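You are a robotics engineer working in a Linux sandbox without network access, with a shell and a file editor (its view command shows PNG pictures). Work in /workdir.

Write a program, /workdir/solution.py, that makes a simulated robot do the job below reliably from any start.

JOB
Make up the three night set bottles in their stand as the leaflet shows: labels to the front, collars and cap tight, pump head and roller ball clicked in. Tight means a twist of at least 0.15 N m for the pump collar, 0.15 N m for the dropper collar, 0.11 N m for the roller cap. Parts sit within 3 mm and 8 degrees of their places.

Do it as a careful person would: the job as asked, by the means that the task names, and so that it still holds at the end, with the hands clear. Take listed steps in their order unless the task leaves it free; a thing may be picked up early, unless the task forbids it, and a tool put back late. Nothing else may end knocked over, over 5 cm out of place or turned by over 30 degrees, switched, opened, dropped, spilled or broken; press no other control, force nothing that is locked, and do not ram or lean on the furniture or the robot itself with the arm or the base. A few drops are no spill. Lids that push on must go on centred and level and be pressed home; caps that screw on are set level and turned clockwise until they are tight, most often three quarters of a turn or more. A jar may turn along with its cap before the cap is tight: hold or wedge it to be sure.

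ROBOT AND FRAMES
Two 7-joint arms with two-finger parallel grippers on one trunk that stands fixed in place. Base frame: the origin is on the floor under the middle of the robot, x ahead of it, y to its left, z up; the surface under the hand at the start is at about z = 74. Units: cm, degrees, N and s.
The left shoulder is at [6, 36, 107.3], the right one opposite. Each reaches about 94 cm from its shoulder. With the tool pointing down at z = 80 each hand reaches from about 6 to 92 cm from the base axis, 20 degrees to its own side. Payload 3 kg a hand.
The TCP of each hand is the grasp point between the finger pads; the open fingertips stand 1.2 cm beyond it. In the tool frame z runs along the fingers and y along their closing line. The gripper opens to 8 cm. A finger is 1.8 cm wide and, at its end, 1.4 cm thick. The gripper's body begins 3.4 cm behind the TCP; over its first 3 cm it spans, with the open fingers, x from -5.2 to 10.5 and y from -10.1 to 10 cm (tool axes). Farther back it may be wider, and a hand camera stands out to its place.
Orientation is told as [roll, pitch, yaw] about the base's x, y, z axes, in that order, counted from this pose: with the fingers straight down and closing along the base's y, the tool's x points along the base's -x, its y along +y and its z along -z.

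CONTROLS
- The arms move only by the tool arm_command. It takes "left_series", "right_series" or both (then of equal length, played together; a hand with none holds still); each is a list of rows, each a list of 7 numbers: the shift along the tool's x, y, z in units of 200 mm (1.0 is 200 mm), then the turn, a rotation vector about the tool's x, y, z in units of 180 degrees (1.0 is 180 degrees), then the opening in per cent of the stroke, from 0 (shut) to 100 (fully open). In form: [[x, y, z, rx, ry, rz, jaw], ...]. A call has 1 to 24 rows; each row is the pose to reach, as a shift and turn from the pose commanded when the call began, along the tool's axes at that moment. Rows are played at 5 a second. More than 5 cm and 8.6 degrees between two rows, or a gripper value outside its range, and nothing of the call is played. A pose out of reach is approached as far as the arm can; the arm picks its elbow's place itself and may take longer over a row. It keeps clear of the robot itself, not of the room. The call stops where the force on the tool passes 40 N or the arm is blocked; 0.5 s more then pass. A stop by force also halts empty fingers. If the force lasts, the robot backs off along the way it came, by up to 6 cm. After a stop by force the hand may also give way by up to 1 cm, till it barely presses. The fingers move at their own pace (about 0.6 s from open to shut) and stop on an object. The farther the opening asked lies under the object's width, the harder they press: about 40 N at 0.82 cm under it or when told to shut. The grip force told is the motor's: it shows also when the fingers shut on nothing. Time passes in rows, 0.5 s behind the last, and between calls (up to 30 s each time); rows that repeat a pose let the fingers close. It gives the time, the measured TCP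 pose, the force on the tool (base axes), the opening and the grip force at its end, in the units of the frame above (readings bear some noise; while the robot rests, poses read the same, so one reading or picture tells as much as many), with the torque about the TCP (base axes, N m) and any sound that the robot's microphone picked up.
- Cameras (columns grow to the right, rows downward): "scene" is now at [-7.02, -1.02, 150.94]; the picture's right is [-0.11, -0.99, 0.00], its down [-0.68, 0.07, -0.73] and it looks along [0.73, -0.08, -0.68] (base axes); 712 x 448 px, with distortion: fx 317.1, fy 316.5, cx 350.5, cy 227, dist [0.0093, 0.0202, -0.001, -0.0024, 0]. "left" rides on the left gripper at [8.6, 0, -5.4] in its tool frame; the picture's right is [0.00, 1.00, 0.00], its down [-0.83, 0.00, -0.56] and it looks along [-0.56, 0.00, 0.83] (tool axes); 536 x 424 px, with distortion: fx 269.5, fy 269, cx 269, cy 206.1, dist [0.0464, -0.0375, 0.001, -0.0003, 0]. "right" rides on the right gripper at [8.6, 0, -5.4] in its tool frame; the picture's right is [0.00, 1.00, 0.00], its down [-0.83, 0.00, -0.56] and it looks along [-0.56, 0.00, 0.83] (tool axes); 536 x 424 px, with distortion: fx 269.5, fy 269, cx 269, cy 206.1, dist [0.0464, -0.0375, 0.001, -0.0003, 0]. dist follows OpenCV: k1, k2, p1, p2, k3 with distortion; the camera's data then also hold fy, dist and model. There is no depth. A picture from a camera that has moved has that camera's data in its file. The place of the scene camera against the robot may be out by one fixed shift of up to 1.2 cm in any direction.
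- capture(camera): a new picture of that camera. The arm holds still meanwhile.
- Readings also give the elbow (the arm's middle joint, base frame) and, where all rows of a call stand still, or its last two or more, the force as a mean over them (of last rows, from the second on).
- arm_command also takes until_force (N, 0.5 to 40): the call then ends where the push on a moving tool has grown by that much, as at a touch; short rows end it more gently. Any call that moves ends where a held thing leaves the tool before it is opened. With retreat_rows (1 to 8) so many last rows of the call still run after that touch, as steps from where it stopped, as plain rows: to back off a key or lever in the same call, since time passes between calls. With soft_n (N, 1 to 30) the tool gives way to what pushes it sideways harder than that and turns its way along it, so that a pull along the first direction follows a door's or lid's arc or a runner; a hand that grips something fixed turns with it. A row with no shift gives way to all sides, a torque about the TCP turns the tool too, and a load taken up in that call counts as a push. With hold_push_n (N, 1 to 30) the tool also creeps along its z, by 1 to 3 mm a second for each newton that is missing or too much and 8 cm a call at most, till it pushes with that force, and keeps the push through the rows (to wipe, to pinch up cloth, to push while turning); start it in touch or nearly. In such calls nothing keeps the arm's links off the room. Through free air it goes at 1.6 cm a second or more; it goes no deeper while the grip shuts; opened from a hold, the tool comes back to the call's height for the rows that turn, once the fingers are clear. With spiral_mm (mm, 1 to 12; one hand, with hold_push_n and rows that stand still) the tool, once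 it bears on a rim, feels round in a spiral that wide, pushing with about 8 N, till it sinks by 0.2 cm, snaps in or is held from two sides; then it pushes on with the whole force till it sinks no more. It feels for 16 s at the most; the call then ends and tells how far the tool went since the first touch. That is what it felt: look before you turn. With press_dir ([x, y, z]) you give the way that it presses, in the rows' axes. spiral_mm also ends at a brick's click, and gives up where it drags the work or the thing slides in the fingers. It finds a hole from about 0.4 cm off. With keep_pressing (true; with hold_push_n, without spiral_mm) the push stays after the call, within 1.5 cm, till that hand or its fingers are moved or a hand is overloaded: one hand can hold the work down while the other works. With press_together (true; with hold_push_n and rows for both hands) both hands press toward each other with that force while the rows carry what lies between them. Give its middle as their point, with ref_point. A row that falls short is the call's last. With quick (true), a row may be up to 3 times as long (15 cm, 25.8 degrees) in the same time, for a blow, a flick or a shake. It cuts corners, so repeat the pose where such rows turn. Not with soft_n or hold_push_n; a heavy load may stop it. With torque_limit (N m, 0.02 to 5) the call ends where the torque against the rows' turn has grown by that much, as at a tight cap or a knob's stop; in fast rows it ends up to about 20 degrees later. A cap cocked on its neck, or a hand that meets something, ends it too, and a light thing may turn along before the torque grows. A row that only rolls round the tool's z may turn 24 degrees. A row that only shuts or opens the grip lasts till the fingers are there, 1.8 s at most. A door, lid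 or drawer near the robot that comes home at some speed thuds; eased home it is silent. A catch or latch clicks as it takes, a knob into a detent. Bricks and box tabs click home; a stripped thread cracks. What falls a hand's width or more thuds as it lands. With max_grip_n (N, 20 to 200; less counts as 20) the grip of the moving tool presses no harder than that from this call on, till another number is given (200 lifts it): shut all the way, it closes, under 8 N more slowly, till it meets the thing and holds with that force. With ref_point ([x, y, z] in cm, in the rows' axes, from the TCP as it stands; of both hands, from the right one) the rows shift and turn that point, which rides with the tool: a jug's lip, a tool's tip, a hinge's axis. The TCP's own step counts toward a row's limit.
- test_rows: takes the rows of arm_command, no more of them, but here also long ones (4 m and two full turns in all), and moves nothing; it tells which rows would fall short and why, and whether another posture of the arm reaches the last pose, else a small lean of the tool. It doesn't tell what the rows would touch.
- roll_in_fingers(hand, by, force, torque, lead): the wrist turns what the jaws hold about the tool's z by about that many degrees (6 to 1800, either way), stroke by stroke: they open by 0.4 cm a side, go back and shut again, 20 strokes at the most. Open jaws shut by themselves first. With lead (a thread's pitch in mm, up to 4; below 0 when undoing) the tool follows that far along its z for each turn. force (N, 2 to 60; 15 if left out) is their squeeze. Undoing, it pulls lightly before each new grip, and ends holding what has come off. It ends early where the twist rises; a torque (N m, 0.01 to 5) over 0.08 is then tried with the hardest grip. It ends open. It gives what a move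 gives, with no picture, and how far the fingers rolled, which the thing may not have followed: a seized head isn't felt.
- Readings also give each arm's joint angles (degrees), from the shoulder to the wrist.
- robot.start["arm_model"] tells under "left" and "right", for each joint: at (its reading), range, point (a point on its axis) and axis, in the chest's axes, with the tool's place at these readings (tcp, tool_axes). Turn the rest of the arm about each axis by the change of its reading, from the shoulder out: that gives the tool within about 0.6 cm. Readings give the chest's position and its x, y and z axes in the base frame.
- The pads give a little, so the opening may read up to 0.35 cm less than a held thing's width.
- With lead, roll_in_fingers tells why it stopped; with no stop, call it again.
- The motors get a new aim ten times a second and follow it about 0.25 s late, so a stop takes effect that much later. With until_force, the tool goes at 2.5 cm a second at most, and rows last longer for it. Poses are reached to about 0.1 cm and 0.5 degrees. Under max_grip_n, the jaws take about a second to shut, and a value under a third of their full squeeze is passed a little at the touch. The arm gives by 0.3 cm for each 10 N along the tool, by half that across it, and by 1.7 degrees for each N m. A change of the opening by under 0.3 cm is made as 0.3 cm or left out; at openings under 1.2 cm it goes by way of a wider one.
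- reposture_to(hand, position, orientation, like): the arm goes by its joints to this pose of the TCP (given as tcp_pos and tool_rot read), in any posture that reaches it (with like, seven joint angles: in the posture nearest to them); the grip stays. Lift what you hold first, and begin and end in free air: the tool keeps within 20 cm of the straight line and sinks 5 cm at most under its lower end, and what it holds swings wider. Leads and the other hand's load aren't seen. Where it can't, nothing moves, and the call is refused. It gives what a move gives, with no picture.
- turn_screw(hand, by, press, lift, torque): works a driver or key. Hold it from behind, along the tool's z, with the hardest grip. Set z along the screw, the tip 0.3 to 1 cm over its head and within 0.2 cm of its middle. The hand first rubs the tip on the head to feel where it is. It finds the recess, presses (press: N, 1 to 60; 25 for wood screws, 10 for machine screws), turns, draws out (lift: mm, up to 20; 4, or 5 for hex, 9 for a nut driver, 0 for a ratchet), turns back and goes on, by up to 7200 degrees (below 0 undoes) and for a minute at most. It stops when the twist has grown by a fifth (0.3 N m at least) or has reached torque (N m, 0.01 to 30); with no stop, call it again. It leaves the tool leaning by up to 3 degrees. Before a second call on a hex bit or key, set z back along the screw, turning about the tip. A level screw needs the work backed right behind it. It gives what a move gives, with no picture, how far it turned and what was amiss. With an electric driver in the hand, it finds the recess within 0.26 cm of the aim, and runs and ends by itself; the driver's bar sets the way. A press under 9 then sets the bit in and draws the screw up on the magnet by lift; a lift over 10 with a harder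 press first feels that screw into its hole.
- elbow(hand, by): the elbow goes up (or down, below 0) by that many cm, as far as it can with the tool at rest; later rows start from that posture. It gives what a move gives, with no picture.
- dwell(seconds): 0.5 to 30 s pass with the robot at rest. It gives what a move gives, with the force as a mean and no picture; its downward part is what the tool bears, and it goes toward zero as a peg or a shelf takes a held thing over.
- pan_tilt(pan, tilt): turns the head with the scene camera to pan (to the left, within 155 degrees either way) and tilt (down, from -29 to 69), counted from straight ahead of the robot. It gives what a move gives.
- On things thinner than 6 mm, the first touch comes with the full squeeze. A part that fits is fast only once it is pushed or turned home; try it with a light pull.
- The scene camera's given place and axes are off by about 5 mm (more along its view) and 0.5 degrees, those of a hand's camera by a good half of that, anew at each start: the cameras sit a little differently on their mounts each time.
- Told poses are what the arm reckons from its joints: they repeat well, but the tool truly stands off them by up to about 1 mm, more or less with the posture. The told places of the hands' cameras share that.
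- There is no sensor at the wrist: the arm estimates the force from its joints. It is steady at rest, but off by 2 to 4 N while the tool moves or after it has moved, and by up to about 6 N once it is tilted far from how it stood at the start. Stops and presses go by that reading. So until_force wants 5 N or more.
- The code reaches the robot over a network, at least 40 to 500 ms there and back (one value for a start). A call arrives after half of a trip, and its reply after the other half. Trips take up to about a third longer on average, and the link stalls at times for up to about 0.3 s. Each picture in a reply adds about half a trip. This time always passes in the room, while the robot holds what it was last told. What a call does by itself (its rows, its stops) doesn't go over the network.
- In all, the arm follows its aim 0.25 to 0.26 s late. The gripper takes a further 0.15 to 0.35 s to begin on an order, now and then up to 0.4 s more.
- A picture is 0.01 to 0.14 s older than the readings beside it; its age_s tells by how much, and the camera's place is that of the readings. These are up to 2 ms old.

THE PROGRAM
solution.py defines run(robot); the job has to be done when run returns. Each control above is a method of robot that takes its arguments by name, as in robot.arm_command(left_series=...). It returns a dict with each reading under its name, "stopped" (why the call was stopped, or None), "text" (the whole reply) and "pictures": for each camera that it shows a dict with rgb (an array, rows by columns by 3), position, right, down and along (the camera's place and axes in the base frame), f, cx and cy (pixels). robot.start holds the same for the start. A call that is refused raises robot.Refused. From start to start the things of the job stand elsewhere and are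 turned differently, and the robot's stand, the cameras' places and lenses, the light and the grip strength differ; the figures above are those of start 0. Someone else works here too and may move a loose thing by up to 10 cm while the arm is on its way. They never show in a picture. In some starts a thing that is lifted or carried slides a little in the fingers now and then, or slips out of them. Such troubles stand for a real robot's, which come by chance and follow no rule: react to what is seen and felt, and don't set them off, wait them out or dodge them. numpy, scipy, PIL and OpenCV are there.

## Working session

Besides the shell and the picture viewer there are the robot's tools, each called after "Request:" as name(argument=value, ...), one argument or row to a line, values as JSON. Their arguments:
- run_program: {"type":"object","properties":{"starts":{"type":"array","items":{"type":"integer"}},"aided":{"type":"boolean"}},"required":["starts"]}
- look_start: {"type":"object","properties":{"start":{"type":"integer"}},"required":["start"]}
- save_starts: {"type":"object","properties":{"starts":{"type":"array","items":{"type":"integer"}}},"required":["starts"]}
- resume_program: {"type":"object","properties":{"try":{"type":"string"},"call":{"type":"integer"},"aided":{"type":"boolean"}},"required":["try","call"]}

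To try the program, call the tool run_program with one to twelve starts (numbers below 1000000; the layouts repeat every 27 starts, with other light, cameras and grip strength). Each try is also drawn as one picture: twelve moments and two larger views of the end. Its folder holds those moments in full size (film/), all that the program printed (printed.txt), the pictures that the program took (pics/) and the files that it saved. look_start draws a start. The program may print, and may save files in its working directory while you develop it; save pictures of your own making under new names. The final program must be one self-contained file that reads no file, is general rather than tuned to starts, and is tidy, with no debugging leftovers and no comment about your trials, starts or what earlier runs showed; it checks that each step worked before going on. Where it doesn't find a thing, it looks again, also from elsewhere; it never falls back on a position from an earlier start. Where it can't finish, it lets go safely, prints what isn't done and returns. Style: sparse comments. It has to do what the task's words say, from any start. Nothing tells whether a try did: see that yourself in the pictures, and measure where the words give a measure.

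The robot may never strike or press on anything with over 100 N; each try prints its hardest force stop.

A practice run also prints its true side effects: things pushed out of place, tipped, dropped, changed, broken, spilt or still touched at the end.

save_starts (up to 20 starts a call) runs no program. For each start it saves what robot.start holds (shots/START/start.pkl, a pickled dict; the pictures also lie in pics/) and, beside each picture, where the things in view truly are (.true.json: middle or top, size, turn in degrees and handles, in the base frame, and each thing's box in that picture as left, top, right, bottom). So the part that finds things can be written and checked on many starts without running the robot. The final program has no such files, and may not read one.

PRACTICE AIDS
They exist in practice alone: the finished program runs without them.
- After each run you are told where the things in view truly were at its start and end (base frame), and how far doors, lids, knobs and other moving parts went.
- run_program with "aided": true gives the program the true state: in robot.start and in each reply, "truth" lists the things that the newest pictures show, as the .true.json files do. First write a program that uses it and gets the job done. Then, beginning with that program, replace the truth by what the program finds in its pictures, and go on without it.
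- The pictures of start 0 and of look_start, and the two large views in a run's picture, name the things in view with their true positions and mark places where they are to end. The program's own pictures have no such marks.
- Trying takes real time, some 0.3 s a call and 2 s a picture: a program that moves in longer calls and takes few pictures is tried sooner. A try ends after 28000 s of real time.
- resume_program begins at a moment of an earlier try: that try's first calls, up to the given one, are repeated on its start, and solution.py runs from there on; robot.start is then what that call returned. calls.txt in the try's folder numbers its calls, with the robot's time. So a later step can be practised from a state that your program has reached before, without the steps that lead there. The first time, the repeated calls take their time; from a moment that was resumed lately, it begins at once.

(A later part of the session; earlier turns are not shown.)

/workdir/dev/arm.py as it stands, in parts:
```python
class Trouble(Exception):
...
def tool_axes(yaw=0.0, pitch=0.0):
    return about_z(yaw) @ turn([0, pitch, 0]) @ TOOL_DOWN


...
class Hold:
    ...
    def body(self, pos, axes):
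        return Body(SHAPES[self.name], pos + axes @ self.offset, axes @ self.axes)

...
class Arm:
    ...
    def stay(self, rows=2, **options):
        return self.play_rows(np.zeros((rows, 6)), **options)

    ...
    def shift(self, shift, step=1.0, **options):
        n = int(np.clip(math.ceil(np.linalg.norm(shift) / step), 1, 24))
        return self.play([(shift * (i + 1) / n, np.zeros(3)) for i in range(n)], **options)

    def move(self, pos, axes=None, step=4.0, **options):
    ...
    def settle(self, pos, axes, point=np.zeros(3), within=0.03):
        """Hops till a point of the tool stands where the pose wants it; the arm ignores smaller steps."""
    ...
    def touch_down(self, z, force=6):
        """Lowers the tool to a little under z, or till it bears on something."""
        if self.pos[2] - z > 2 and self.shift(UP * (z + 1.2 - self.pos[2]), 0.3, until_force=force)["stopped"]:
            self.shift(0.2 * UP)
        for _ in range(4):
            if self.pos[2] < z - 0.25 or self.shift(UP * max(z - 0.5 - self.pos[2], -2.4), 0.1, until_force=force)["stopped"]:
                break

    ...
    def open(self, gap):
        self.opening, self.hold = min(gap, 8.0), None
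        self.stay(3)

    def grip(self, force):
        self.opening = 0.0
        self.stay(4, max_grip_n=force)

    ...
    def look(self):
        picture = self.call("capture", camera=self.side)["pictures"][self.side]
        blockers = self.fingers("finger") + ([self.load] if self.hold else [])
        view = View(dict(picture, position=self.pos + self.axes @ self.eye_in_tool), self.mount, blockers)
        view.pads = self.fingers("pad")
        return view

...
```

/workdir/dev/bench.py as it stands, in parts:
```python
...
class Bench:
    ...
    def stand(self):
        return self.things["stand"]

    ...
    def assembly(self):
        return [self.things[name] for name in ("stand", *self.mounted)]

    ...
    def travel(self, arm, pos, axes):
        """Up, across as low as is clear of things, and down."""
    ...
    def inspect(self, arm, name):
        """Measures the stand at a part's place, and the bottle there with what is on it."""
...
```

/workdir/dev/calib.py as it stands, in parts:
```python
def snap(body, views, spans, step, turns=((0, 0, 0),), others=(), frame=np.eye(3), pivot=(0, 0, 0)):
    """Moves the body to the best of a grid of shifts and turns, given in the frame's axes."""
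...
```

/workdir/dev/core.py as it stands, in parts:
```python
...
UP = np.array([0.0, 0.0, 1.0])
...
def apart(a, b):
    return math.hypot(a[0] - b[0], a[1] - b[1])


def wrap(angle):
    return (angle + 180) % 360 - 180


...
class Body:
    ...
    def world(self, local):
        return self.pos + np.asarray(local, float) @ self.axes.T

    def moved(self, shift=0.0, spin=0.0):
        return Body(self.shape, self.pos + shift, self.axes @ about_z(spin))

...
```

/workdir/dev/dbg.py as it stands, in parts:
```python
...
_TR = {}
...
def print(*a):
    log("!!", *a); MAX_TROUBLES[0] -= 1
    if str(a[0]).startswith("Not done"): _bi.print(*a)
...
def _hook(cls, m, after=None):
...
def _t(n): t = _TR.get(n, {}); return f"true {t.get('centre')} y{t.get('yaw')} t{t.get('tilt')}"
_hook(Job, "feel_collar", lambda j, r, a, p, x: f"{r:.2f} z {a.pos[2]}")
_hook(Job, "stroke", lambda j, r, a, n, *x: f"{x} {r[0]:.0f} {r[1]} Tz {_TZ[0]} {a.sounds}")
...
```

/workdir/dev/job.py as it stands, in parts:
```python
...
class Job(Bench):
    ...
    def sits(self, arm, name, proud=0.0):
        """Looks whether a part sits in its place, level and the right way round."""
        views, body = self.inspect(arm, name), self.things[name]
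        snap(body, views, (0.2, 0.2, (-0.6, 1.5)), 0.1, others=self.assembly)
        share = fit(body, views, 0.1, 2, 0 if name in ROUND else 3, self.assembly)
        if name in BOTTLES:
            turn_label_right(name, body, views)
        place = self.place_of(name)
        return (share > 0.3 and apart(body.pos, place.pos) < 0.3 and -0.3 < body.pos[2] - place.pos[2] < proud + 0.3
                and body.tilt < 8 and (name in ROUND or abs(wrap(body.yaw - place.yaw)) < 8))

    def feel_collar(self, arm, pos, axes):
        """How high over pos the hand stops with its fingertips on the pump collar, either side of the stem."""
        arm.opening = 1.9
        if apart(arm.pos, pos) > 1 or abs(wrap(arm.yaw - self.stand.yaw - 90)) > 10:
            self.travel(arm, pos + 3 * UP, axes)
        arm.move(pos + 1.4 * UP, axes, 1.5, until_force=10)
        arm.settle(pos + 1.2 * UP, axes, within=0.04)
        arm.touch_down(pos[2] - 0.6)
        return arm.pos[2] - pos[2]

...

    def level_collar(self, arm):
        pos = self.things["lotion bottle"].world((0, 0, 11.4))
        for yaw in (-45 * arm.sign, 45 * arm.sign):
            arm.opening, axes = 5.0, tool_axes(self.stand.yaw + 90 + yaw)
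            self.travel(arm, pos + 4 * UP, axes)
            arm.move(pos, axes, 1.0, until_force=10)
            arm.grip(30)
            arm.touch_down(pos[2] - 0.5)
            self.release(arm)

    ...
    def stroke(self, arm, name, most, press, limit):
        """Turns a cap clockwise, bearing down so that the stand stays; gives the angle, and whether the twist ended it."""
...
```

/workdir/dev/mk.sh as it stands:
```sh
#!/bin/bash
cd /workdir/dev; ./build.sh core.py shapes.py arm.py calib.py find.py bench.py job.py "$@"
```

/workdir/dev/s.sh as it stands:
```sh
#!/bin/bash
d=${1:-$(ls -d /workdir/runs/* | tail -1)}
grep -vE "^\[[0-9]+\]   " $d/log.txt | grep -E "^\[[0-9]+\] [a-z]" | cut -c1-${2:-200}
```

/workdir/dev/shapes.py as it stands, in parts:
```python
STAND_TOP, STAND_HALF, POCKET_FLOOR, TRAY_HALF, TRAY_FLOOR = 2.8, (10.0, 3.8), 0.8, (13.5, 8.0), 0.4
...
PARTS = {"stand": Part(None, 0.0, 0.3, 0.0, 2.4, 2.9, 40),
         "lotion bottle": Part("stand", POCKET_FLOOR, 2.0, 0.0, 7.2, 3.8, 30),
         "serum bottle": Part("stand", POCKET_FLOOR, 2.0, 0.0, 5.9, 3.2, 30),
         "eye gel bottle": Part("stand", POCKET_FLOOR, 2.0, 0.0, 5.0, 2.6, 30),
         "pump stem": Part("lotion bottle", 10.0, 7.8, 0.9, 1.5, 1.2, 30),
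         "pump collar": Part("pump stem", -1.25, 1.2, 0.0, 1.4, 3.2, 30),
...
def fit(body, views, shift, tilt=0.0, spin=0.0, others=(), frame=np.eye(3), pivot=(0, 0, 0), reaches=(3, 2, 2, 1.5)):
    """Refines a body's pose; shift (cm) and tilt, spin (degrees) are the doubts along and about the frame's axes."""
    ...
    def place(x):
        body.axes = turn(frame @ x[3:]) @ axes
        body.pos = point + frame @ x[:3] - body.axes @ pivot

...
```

Request:
resume_program(
  try="078_start3",
  call=462,
  aided=true,
)

```text
start 3: the program ran to its end; ended at 692 s after 0 calls; force stops 0; side effects: lotion collar is still touched; picture: runs/079_start3/film.png
truly, at the start (base frame, cm): bottle stand middle [72.9, 4.2, 75.4], turned -94.0 degrees; lotion bottle middle [76.0, 34.5, 79.4], turned -76.0 degrees; serum bottle middle [77.2, -14.7, 78.4], turned -104.0 degrees; eye gel bottle middle [76.0, 24.0, 78.0], turned -102.0 degrees; pump stem middle [76.5, 41.0, 79.8], turned -90.0 degrees; dropper pipette middle [79.5, -31.5, 79.2], turned -84.0 degrees; pump collar middle [69.0, 37.0, 75.3], turned -90.0 degrees; pump head middle [69.2, 27.8, 75.3], turned -20.0 degrees; dropper collar middle [70.6, -18.9, 75.3], turned -84.0 degrees; roller ball middle [72.6, -32.3, 75.7], turned -84.0 degrees; roller cap middle [75.2, -24.5, 76.0], turned -84.0 degrees; left serum tray middle [73.0, 31.5, 78.2], turned -90.0 degrees; right serum tray middle [75.0, -22.5, 77.3], turned -84.0 degrees
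truly, at the end (base frame, cm): bottle stand middle [72.9, 4.2, 75.4], turned -95.0 degrees; lotion bottle middle [73.4, 10.6, 79.8], turned -95.0 degrees; serum bottle middle [73.0, 4.2, 78.8], turned -94.0 degrees; eye gel bottle middle [72.4, -1.8, 78.4], turned -95.0 degrees; pump stem middle [73.5, 10.6, 83.1], turned -158.0 degrees; dropper pipette middle [79.5, -31.5, 79.2], turned -84.0 degrees; pump collar middle [73.4, 10.4, 86.5], turned 146.0 degrees; pump head middle [69.2, 27.8, 75.3], turned -20.0 degrees; dropper collar middle [70.6, -18.9, 75.3], turned -84.0 degrees; roller ball middle [72.6, -32.3, 75.7], turned -84.0 degrees; roller cap middle [75.2, -24.5, 76.0], turned -84.0 degrees; left serum tray middle [73.0, 31.5, 78.2], turned -90.0 degrees; night set leaflet middle [105.0, 15.0, 87.3], turned -88.0 degrees; right serum tray middle [75.0, -22.5, 77.3], turned -84.0 degrees
CRASH KeyError('right')
```

```bash
cd /workdir; dev/s.sh "" 220
```

```text
(no output)
```

```bash
cd /workdir; cat dev/core.py; sed -n '120,400p' dev/shapes.py
```

```text
import copy
import math
from collections import namedtuple
from functools import cached_property

import numpy as np
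import cv2
from scipy.spatial.transform import Rotation

UP = np.array([0.0, 0.0, 1.0])
TOOL_DOWN = np.diag([-1.0, 1.0, -1.0])
TABLE = 74.0

# Colours as log(R/G), log(B/G): the table's wood as a camera sees it, the others against that wood, with their spreads.
WOOD = np.array([0.12, -0.32, 4.85], np.float32)
PAINTS = {"wood": (0.0, 0.0, 0.05, 0.08), "teal": (-0.38, 0.34, 0.08, 0.06), "grey": (-0.1, 0.235, 0.055, 0.065),
          "pink": (0.29, 0.34, 0.08, 0.07), "brown": (0.39, -0.3, 0.09, 0.2), "green": (-0.62, -0.04, 0.2, 0.09),
          "gold": (0.12, -0.64, 0.06, 0.16), "crimson": (0.55, 0.45, 0.08, 0.07)}


def turn(rotvec):
    return cv2.Rodrigues(np.radians(np.asarray(rotvec, float)))[0]


def about_z(angle):
    return turn(UP * angle)


def unit(v):
    return v / np.maximum(np.linalg.norm(v, axis=-1, keepdims=True), 1e-9)


def apart(a, b):
    return math.hypot(a[0] - b[0], a[1] - b[1])


def wrap(angle):
    return (angle + 180) % 360 - 180


class Shape:
    """Edges and opaque solids of a thing, in its own frame.

    An edge sample with a radius stands for the silhouette of a rod of that radius."""

    def __init__(self):
        self.points, self.tangents, self.radii = np.zeros((0, 3)), np.zeros((0, 3)), np.zeros(0)
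        self.boxes, self.rods, self.spots = [], [], []

    def spot(self, paint, points, weight=1.0):
        """Points that show this paint from above; with a weight under 0, points that don't."""
        self.spots.append((paint, np.array(points, float), weight))

    @cached_property
    def surface(self):
        u = unit(np.cross(self.tangents, np.eye(3)[np.abs(self.tangents).argmin(1)])) * self.radii[:, None]
        v = np.cross(self.tangents, u)
        points = np.vstack([self.points + u * math.cos(a) + v * math.sin(a) for a in np.arange(4) * np.pi / 4])
        return points[np.unique(np.round(points / 0.2), axis=0, return_index=True)[1]]

    @cached_property
    def bounds(self):
        return np.array([self.surface.min(0), self.surface.max(0)])

    def edge(self, points, tangents, radius):
        for r in (radius, -radius) if radius else (0,):
            self.points = np.vstack([self.points, points])
            self.tangents = np.vstack([self.tangents, np.broadcast_to(tangents, points.shape)])
            self.radii = np.r_[self.radii, np.full(len(points), r)]

    def line(self, a, b, radius=0, step=0.2):
        a, b = np.array(a, float), np.array(b, float)
        n = max(2, int(np.linalg.norm(b - a) / step + 0.37))
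        self.edge(a + (b - a) * ((np.arange(n) + 0.5) / n)[:, None], unit(b - a), radius)

    def loop(self, corners, radius=0, step=0.2):
        for a, b in zip(corners, corners[1:] + corners[:1]):
            self.line(a, b, radius, step)

    def ring(self, r, z, radius=0, at=(0, 0), n=32):
        self.edge(circle(r, z, n) + (*at, 0), np.cross(UP, circle(1, 0, n)), radius)

    def rod(self, r, z0, z1, at=(0, 0), rims=(True, True), step=0.15):
        self.line((*at, z0 + 0.05), (*at, z1 - 0.05), r, step)
        for z, drawn in zip((z0, z1), rims):
            if drawn:
                self.ring(r, z, at=at)
        self.rods.append((*at, r, z0, z1))

    def block(self, low, high, r, step=0.25):
        """A box whose edges are rounded by r."""
        low, high = np.array(low, float), np.array(high, float)
        ends = np.array([low + r, high - r])
        for axis in range(3):
            for i, j in ((0, 0), (0, 1), (1, 0), (1, 1)):
                a, b = ends.copy()
                u, v = (axis + 1) % 3, (axis + 2) % 3
                a[u] = b[u] = ends[i, u]
                a[v] = b[v] = ends[j, v]
                self.line(a, b, r, step)
            lo, hi = ends.copy()
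            lo[axis], hi[axis] = low[axis], high[axis]
            self.boxes.append((lo, hi))


def circle(r, z, n=8):
    a = np.arange(n) * 2 * np.pi / n
    return np.c_[r * np.cos(a), r * np.sin(a), np.full(n, z)]


def rectangle(x0, x1, y0, y1, z):
    return [(x0, y0, z), (x1, y0, z), (x1, y1, z), (x0, y1, z)]


def front_rectangle(half, y, z0, z1):
    return [(-half, y, z0), (half, y, z0), (half, y, z1), (-half, y, z1)]


class Body:
    def __init__(self, shape, pos, axes):
        self.shape, self.pos, self.axes = shape, np.array(pos, float), np.array(axes, float)

    def world(self, local):
        return self.pos + np.asarray(local, float) @ self.axes.T

    def moved(self, shift=0.0, spin=0.0):
        return Body(self.shape, self.pos + shift, self.axes @ about_z(spin))

    @property
    def yaw(self):
        return math.degrees(math.atan2(self.axes[1, 0], self.axes[0, 0]))

    @property
    def tilt(self):
        return math.degrees(math.acos(min(self.axes[2, 2], 1)))

    def outline(self, eye):
        s = self.shape
        points, tangents = self.world(s.points), s.tangents @ self.axes.T
        to_eye = eye - points
        to_eye -= tangents * (to_eye * tangents).sum(1, keepdims=True)
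        sine = np.clip(np.abs(s.radii) / np.maximum(np.linalg.norm(to_eye, axis=1), 1e-6), 0, 1)
        to_eye = unit(to_eye)
        side = np.cross(tangents, to_eye) * (s.radii * np.sqrt(1 - sine ** 2))[:, None]
        return points + side + to_eye * (np.abs(s.radii) * sine)[:, None], tangents

    def hides(self, points, eye, margin):
        """Which points this body, grown by margin, covers as seen from eye."""
        start = (points - self.pos) @ self.axes
        way = (eye - points) @ self.axes
        way[np.abs(way) < 1e-9] = 1e-9
        hidden = np.zeros(len(points), bool)
        for low, high in self.shape.boxes:
            a, b = (low - margin - start) / way, (high + margin - start) / way
            hidden |= np.maximum(np.minimum(a, b).max(1), 0) < np.minimum(np.maximum(a, b).min(1), 1)
        flat = (way[:, :2] ** 2).sum(1)
        for x, y, r, z0, z1 in self.shape.rods:
            offset = start[:, :2] - (x, y)
            mid = -(offset * way[:, :2]).sum(1) / flat
            half = np.sqrt(np.maximum(mid ** 2 - ((offset ** 2).sum(1) - (r + margin) ** 2) / flat, 0))
            a, b = (z0 - margin - start[:, 2]) / way[:, 2], (z1 + margin - start[:, 2]) / way[:, 2]
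            enter = np.maximum(np.maximum(mid - half, np.minimum(a, b)), 0)
            hidden |= enter < np.minimum(np.minimum(mid + half, np.maximum(a, b)), 1)
        return hidden


class View:
    """A picture with its camera; mount is the camera's shift (cm) and turn (degrees) in its own axes."""

    def __init__(self, picture, mount, blockers=()):
        self.rgb = np.ascontiguousarray(picture["rgb"])
        self.told_eye = np.array(picture["position"], float)
        u, _, vt = np.linalg.svd(np.array([picture[k] for k in ("right", "down", "along")], float))
        self.told_axes = u @ vt
        self.focal = np.array([picture["f"], picture.get("fy", picture["f"])], float)
        self.centre = np.array([picture["cx"], picture["cy"]], float)
        self.dist = np.array(picture.get("dist", np.zeros(5)), float)
        self.size = np.array(self.rgb.shape[1::-1])
        self.blockers = list(blockers)
        self.tone = cv2.GaussianBlur(np.sqrt(self.rgb.astype(np.float32) + 10), (0, 0), 0.6)
        self.slopes, self.paints = {}, {}
        self.mount(mount)

    def mount(self, mount):
        self.eye = self.told_eye + mount[:3] @ self.told_axes
        self.axes = turn(mount[3:]) @ self.told_axes

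    def bare(self):
        view = copy.copy(self)
        view.blockers = []
        return view

    def project(self, points):
        p = (points - self.eye) @ self.axes.T
        depth = np.maximum(p[..., 2], 1e-3)
        x, y = np.clip(p[..., 0] / depth, -1.6, 1.6), np.clip(p[..., 1] / depth, -1.2, 1.2)
        k1, k2, p1, p2, k3 = self.dist
        r2 = x * x + y * y
        gain = 1 + r2 * (k1 + r2 * (k2 + r2 * k3))
        bent = np.stack([x * gain + 2 * p1 * x * y + p2 * (r2 + 2 * x * x),
                         y * gain + 2 * p2 * x * y + p1 * (r2 + 2 * y * y)], -1)
        bent[(p[..., 2] < 1) | (r2 > 2.2)] = 9
        return bent * self.focal + self.centre

    def rays(self, pixels):
        pixels = (np.asarray(pixels, float).reshape(-1, 1, 2) - self.centre) / self.focal
        flat = cv2.undistortPoints(pixels, np.eye(3), self.dist)[:, 0]
        return np.c_[flat, np.ones(len(flat))] @ self.axes

    def on_level(self, pixels, z):
        rays = self.rays(pixels)
        return self.eye + rays * ((z - self.eye[2]) / np.minimum(rays[:, 2:], -1e-3))

    def inside(self, pixels, border=3):
        return ((pixels > border) & (pixels < self.size - 1 - border)).all(-1)

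    def sample(self, image, pixels):
        grid = pixels.reshape(len(pixels), -1, 2).astype(np.float32)
        values = cv2.remap(image, grid, None, cv2.INTER_LINEAR, borderMode=cv2.BORDER_REPLICATE)
        return values.reshape(pixels.shape[:-1] + image.shape[2:])

    def paint(self, name):
        """For each pixel, how likely it is to show this paint."""
        if not self.paints:
            red, green, blue = np.log(cv2.GaussianBlur(self.rgb.astype(np.float32), (0, 0), 0.7) + 6).transpose(2, 0, 1)
            tint = np.dstack([red - green, blue - green, green])
            table = self.project(grid(((55, 100), 50, 0), 0.7) + TABLE * UP)
            table = tint[tuple(table[self.inside(table)].astype(int).T[::-1])]
            wood = table[(np.abs(table - WOOD) < (0.14, 0.15, 1.2)).all(1)]
            u, v, light = (tint - (np.median(wood, 0) if len(wood) > 60 else WOOD)).transpose(2, 0, 1)
            fits = {key: np.exp(-0.5 * (((u - u0) / su) ** 2 + ((v - v0) / sv) ** 2)) for key, (u0, v0, su, sv) in PAINTS.items()}
            total = sum(fits.values()) + 0.03
            self.paints.update({key: value / total for key, value in fits.items()})
            grey = self.paints["grey"]
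            self.paints.update(white=grey * np.clip((light + 1.3) / 0.7, 0, 1), silver=grey * np.clip((light + 2.0) / 0.5, 0, 1),
                               black=np.clip((-1.3 - light) / 0.4, 0, 1) * np.clip(2 * grey + 0.3, 0, 1))
        return self.paints[name]

    def paint_score(self, body, shifts):
        """How well the body's paint would match the picture at each shift."""
        score = np.zeros(len(shifts))
        for paint, points, weight in body.shape.spots:
            for part in np.array_split(np.arange(len(shifts)), len(shifts) // 20000 + 1):
                pixels = self.project(body.world(points) + shifts[part, None])
                score[part] += weight * (self.sample(self.paint(paint), pixels) * self.inside(pixels, 0)).mean(1)
        return score

    def edges_of(self, body, others=()):
        """Indices, pixels and normals of the body's edge samples that are in plain sight."""
        points, tangents = body.outline(self.eye)
        pixels = self.project(points)
        along = (self.project(points + 0.02 * tangents) - pixels) / 0.02
        scale = self.focal[0] / np.linalg.norm(points - self.eye, axis=1)
        seen = self.inside(pixels) & (np.linalg.norm(along, axis=1) > 0.3 * scale)
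        seen &= ~body.hides(points, self.eye, -0.012)
        for other in others:
            if other is not body:
                seen &= ~other.hides(points, self.eye, -0.012)
        for blocker in self.blockers:
            if blocker.shape is not body.shape:
                seen &= ~blocker.hides(points, self.eye, 0.1)
        index = np.flatnonzero(seen)
        return index, pixels[index], unit(along[index]) @ np.array([[0, 1.0], [-1, 0]])

    def edge_score(self, body, shifts, blur=1.0, others=(), most=160):
        """How well the body's edges would lie on the picture's at each shift, and how many were tried."""
        if blur not in self.slopes:
            smooth = cv2.GaussianBlur(self.tone, (0, 0), blur)
            gx, gy = (cv2.Sobel(smooth, -1, k, 1 - k, scale=(0.6 + blur) / 8) for k in (1, 0))
            self.slopes[blur] = np.dstack([(gx * gx - gy * gy).sum(2), (2 * gx * gy).sum(2)])
        index, _, normals = self.edges_of(body, others)
        count = len(index)
        if count < 5:
            return np.zeros(len(shifts)), 0
        some = np.unique(np.linspace(0, count - 1, most).astype(int))
        (nx, ny), points = normals[some].T, body.outline(self.eye)[0][index[some]]
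        scores = []
        for part in np.array_split(shifts, len(shifts) // 2000 + 1):
            pixels = self.project(points + part[:, None])
            slope = self.sample(self.slopes[blur], pixels)
            across = np.sqrt(np.maximum(slope[..., 0] * (nx * nx - ny * ny) + slope[..., 1] * 2 * nx * ny, 0))
            scores.append((across / (across + 0.6) * self.inside(pixels)).mean(1))
        return np.concatenate(scores), count

    def nearest_edges(self, pixels, normals, reach):
        """Offset along each normal to the likeliest edge within reach, and that edge's strength."""
        steps = np.arange(-reach - 1.5, reach + 1.6, 0.5)
        line = pixels[:, None] + normals[:, None] * steps[:, None]
        sideways = normals[:, None, ::-1] * (1, -1)
        profile = sum(self.sample(self.tone, line + k * sideways) for k in (-1, 0, 1)) / 3
        slope = np.linalg.norm(profile[:, 2:] - profile[:, :-2], axis=2)
        left, mid, right = slope[:, :-2], slope[:, 1:-1], slope[:, 2:]
        steps = steps[2:-2]
        score = np.where((mid >= left) & (mid > right), np.minimum(mid, 1.5) * np.exp(-(steps / reach) ** 2), 0)
        pick = np.arange(len(pixels)), score.argmax(1)
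        left, mid, right = left[pick], mid[pick], right[pick]
        offset = steps[pick[1]] + 0.25 * (right - left) / np.maximum(2 * mid - left - right, 1e-6)
        return offset, np.where(score[pick] > 0, mid, 0)


def adjust(place, spread, pairs, others=(), reaches=(6, 4, 3, 2, 2, 1.5)):
    """Moves the parameters that place() applies till the bodies' edges lie on those in the views.

    Returns the parameters and the share of the edge samples that were matched."""
    spread = np.asarray(spread, float)
    x = np.zeros(len(spread))
    share = 0.0
    for reach in reaches:
        place(x)
        found = []
        for view, body in pairs:
            index, pixels, normals = view.edges_of(body, others)
            if len(index):
                offset, strength = view.nearest_edges(pixels, normals, reach)
                found.append((view, body, index, pixels, normals, offset, strength))
        if not found:
            return x, 0.0
        offset = np.concatenate([f[5] for f in found])
        trust = np.clip((np.concatenate([f[6] for f in found]) - 0.15) / 0.5, 0, 1)
        slopes = np.zeros((len(offset), len(x)))
        for k, step in enumerate(np.eye(len(x)) * 1e-3):
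            place(x + step)
            slopes[:, k] = np.concatenate([((view.project(body.outline(view.eye)[0][index]) - pixels) * normals).sum(1)
                                           for view, body, index, pixels, normals, _, _ in found]) / 1e-3
        change = np.zeros(len(x))
        for _ in range(6):
            weight = trust / (1 + ((offset - slopes @ change) / (0.3 * reach)) ** 2) ** 2
            change = np.linalg.solve(slopes.T @ (slopes * weight[:, None]) + np.diag(spread ** -2),
                                     slopes.T @ (weight * offset) - x / spread ** 2)
        x = x + change
        share = float(np.mean((np.abs(offset - slopes @ change) < 0.8) * trust))
    place(x)
    return x, share


def grid(spans, step):
    """Shifts within the given half spans, or (low, high) pairs, along three axes."""
    spans = [span if np.ndim(span) else (-span, span) for span in spans]
    ticks = [np.arange(math.ceil(low / step - 1e-6), math.floor(high / step + 1e-6) + 1) * step for low, high in spans]
    return np.stack(np.meshgrid(*ticks, indexing="ij"), -1).reshape(-1, 3)


def scores_at(pairs, shifts, blur=1.0, others=()):
    tried = [view.edge_score(body, shifts, blur, others) for view, body in pairs]
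    return sum(score * count for score, count in tried) / max(sum(count for _, count in tried), 1)
    s = shapes["finger"] = Shape()
    s.boxes = list(FINGER_BOXES)
    return shapes


SHAPES = make_shapes()


def fit(body, views, shift, tilt=0.0, spin=0.0, others=(), frame=np.eye(3), pivot=(0, 0, 0), reaches=(3, 2, 2, 1.5)):
    """Refines a body's pose; shift (cm) and tilt, spin (degrees) are the doubts along and about the frame's axes."""
    point, axes = body.world(pivot), body.axes.copy()

    def place(x):
        body.axes = turn(frame @ x[3:]) @ axes
        body.pos = point + frame @ x[:3] - body.axes @ pivot

    spread = np.maximum(np.r_[np.broadcast_to(shift, 3), np.broadcast_to(tilt, 2), spin], 1e-4)
    return adjust(place, spread, [(view, body) for view in views], others, reaches)[1]
```

```bash
cd /workdir; cat dev/calib.py dev/find.py
```

```text
def snap(body, views, spans, step, turns=((0, 0, 0),), others=(), frame=np.eye(3), pivot=(0, 0, 0)):
    """Moves the body to the best of a grid of shifts and turns, given in the frame's axes."""
    point, shifts, best = body.world(pivot), grid(spans, step) @ frame.T, (-1, None, None)
    pixel = np.linalg.norm(point - views[0].eye) / views[0].focal[0]
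    blur = float(np.clip(round(step / pixel) / 2, 1, 4))
    for spin in turns:
        axes = turn(frame @ spin) @ body.axes
        trial = Body(body.shape, point - axes @ pivot, axes)
        scores = scores_at([(view, trial) for view in views], shifts, blur, [o for o in others if o is not body])
        if scores.max() > best[0]:
            best = scores.max(), trial.pos + shifts[scores.argmax()], axes
    score, body.pos, body.axes = best
    return score


def spins(span, step):
    return [(0, 0, angle) for angle in np.arange(-span, span + 1e-6, step)]


def calibrate_on_pads(arm, view):
    """Finds where the camera really sits from the open fingers in its picture."""
    bare = view.bare()
    bare.mount(np.zeros(6))
    shifts = grid((0.9, 0.9, 1.1), 0.06)
    scores = scores_at([(bare, pad) for pad in view.pads], -shifts @ bare.axes, 1.0)
    start = np.r_[shifts[scores.argmax()], 0, 0, 0]
    x, share = adjust(lambda x: bare.mount(start + np.r_[x, 0, 0, 0]), [0.3] * 3, [(bare, pad) for pad in view.pads], (), (3, 2, 2, 1.5))
    arm.mount = start + np.r_[x, 0, 0, 0]
    view.mount(arm.mount)
    return share


def calibrate_on_stand(arm, views, stand, others=()):
    """Refines the camera's mount and the stand's pose together, from views round the stand."""
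    bare = [view.bare() for view in views]
    pos, axes, start = stand.pos.copy(), stand.axes.copy(), arm.mount.copy()

    def place(x):
        for view in views + bare:
            view.mount(start + x[:6])
        stand.pos, stand.axes = pos + x[6:9], about_z(x[9]) @ axes

    pairs = [(view, stand) for view in views] + [(view, pad) for view in bare for pad in view.pads]
    x, share = adjust(place, [0.3] * 3 + [0.4] * 3 + [0.5] * 3 + [3], pairs, others, (6, 4, 4, 3, 3, 2, 2, 1.5))
    arm.mount = start + x[:6]
    return share


def likely_places(shape, views, centre, radius, step, yaws, count):
    """The best few upright poses by paint alone, within radius of centre and at its height."""
    shifts = grid((radius, radius, 0), step)
    shifts = shifts[np.linalg.norm(shifts, axis=1) <= radius]
    scores = np.array([np.mean([view.paint_score(Body(shape, centre, about_z(yaw)), shifts) for view in views], 0) for yaw in yaws])
    best, places = scores.max(0), []
    for _ in range(count):
        k = best.argmax()
        if best[k] < 0.15:
            break
        places.append(Body(shape, centre + shifts[k], about_z(yaws[scores[:, k].argmax()])))
        best[np.linalg.norm(shifts - shifts[k], axis=1) < max(1.2, 8 * step - 2)] = 0
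    return places


def likeness(body, views, others=()):
    """How well both the paint and the edges of a body match the views, from 0 to about 0.7."""
    here = np.zeros((1, 3))
    paint = np.mean([view.paint_score(body, here) for view in views])
    return float(max(paint, 0) * scores_at([(view, body) for view in views], here, 1.0, others)[0])


def turn_label_right(name, body, views):
    """Takes as a bottle's front the side that shows most white and lines of print; a side not seen counts as unsure."""
    _, half, *_, (width, foot, top) = BOTTLES[name]
    x, z = np.meshgrid(np.linspace(-0.55, 0.55, 15) * width, np.linspace(foot + 0.3, top - 0.2, 32))
    sides = [body.moved(spin=90 * k) for k in range(4)]
    evidence = []
    for side in sides:
        points, total, weight = side.world(np.dstack([x, np.full_like(x, -half), z])), 0.0, 0.05
        for view in views:
            pixels = view.project(points)
            if view.inside(pixels).all():
                facing = max(-unit(view.eye - points.mean((0, 1))) @ side.axes[:, 1] - 0.1, 0)
                lines = np.log(view.sample(view.tone, pixels).mean((1, 2)))
                lines -= np.polyval(np.polyfit(z[:, 0], lines, 3), z[:, 0])
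                total += facing * (0.5 * view.sample(view.paint("white"), pixels).mean() + 30 * lines.std() - 0.15)
                weight += facing
        evidence.append(total / weight)
    body.axes = sides[int(np.argmax(evidence))].axes


def holder_of(name, body):
    return [Body(SHAPES[name + " holder"], body.pos, np.eye(3))] if name in HOLDERS else []


def refine(name, body, views, span=0.6, others=()):
    """Sets an upright body onto the edges nearby; returns the share of its edges that match."""
    others = [*others, *holder_of(name, body)]
    snap(body, views, (span, span, 0), span / 6, spins(0, 1) if name in ROUND else spins(9 * span, 3 * span), others)
    return fit(body, views, (0.3, 0.3, 0.05), 0, 0 if name in ROUND else 3, others)


def locate(name, views, centre, radius, floor, taken=()):
    """The upright thing that matches best within radius of centre, off the places taken, and its likeness."""
    shape, best = SHAPES[name], (None, 0.0)
    big = name in ("stand", "tray")
    rise = HOLDERS[name][0] - TRAY_FLOOR if name in HOLDERS else 0
    yaws = np.arange(0, 180, 5) if big else np.arange(0, 360, 30) if name == "pump head" else [0]
    middle = np.r_[centre[:2], floor(centre) + rise]
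    for body in likely_places(shape, views, middle, radius, 0.6 if big else 0.3, yaws, 1 if big else 5):
        if any(np.linalg.norm(body.pos[:2] - place[:2]) < 1.9 for place in taken):
            continue
        body.pos[2] = floor(body.pos) + rise
        if name in BOTTLES:
            snap(body, views, (0.6, 0.6, 0), 0.2, spins(45, 6))
            turn_label_right(name, body, views)
        if name == "pump head":
            snap(body, views, (0.45, 0.45, 0), 0.15, spins(30, 6))
        for trial in [body] + [Body(shape, body.pos, about_z(body.yaw + 180))] * (name == "stand"):
            refine(name, trial, views, 1.2 if big else 0.6)
            score = likeness(trial, views, holder_of(name, trial))
            if score > best[1]:
                best = trial, score
    return best
```

```bash
cd /workdir/dev; cp job.py old/job_069.py; python3 - <<'EOF'
s = open('job.py').read()
a = s.index("    def feel_collar(self, arm, pos, axes):")
b = s.index("    def level_collar(self, arm):")
new = '''    def over_neck(self, arm, height):
        """The tool's pose so high over the lotion bottle's mouth, closing along the stand."""
        mouth = np.r_[self.things["lotion bottle"].world((0, 0, 10))[:2], arm.level + POCKET_FLOOR + 10]
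        return mouth + height * UP, tool_axes(self.stand.yaw + 90)

    def feel_collar(self, arm):
        """How high the pump collar's top stands over the bottle's mouth, felt with a fingertip either side of the stem."""
        pos, axes = self.over_neck(arm, 3.5)
        if apart(arm.pos, pos) > 1 or abs(wrap(arm.yaw - self.stand.yaw - 90)) > 10:
            self.travel(arm, pos + 3 * UP, axes)
        arm.opening = 1.9
        arm.move(pos + 0.8 * UP, axes, 2.0)
        arm.settle(pos, axes, within=0.06)
        arm.touch_down(pos[2] - 1.5)
        arm.stay(6)
        height = arm.pos[2] - pos[2] + 2.3
        arm.shift(0.5 * UP)
        return height

    def let_slip_in(self, arm, height):
        """Lifts the stem with its collar and lets it slide home; leaves it be if the bottle comes along."""
        bottle, view = self.things["lotion bottle"], arm.look()
        seen = bottle.moved()
        if fit(seen, [view], (0.1, 0.03, 0.03), 0, 1, self.assembly[:1] + self.assembly[-2:], self.stand.axes) < 0.3:
            self.inspect(arm, "pump collar")
            return False
        bottle.pos += self.stand.axes[:, 0] * ((seen.pos - bottle.pos) @ self.stand.axes[:, 0])
        arm.settle(*self.over_neck(arm, 2.95), within=0.04)
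        arm.grip(20)
        if not -0.25 < arm.gap - PARTS["pump stem"].width < 0.1:
            raise Trouble("the grip missed the pump stem")
        top, axes = arm.pos + height * UP, arm.axes
        arm.shift(1.4 * UP, 0.5)
        snap(seen, [arm.look()], (0.1, 0.1, (-0.3, 1.7)), 0.05, others=self.assembly[:1])
        held = seen.pos[2] - bottle.pos[2] > 0.7
        if held:
            arm.shift(-1.4 * UP, 0.3)
        else:
            arm.move(top, axes, 2.5)
            arm.settle(top, axes)
        arm.open(1.9)
        return held

    def start_thread(self, arm):
        """The stem is too snug for a push to bring the collar to its thread; sliding in freely, it gets there."""
        if self.loose_collar is None:
            self.inspect(arm, "pump collar")
            self.stroke(arm, "pump collar", 90, 11, 0.5)
            self.loose_collar = self.feel_collar(arm)
        else:
            self.feel_collar(arm)
        for k in range(70):
            held = self.let_slip_in(arm, 7.9 - 0.37 * k % 0.6)
            height = self.feel_collar(arm)
            if held or height < self.loose_collar - 0.09:
                self.stroke(arm, "pump collar", 120, 11, 0.8)
                if self.feel_collar(arm) < self.loose_collar - 0.14 or held:
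                    arm.shift(3 * UP)
                    return
            elif height > self.loose_collar + 0.2:
                self.level_collar(arm)
                self.feel_collar(arm)
        raise Trouble("the pump collar doesn't find its thread")

'''
s = s[:a] + new + s[b:]
s = s.replace('''        return (share > 0.3 and apart(body.pos, place.pos) < 0.3 and -0.3 < body.pos[2] - place.pos[2] < proud + 0.3''', '''        return (share > 0.3 and apart(body.pos, place.pos) < 0.45 and -0.5 < body.pos[2] - place.pos[2] < proud + 0.5''')
open('job.py', 'w').write(s)
d = open('dbg.py').read()
d = d.replace('''_hook(Job, "feel_collar", lambda j, r, a, p, x: f"{r:.2f} z {a.pos[2]}")''', '''def _tt(a):
    if _TR: a.look()
    return " | ".join(f"{_TR[n]['centre'][2]} y{_TR[n]['yaw']} t{_TR[n]['tilt']}" for n in ("pump collar", "pump stem", "lotion bottle") if n in _TR)
_hook(Job, "feel_collar", lambda j, r, a: f"{r:.2f} loose {j.loose_collar} {_tt(a)}")
_hook(Job, "let_slip_in", lambda j, r, a, h: f"{h:.2f} {r} {a.sounds} {_tt(a)}")''')
open('dbg.py', 'w').write(d)
EOF
./mk.sh dbg.py; cat lg.sh; python3 -c "print([round(7.9-0.37*k%0.6,2) for k in range(12)])"
```

```text
#!/bin/bash
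# lg.sh [run] : step log of a run without the END block
d=${1:-$(ls -d /workdir/runs/* | tail -1)}; grep -av "^\[[0-9]*\]   " $d/log.txt | sed '/\] END/,$d' | cut -c1-${W:-190}
[7.9, 7.53, 7.76, 7.39, 7.62, 7.85, 7.48, 7.71, 7.34, 7.57, 7.8, 7.43]
```

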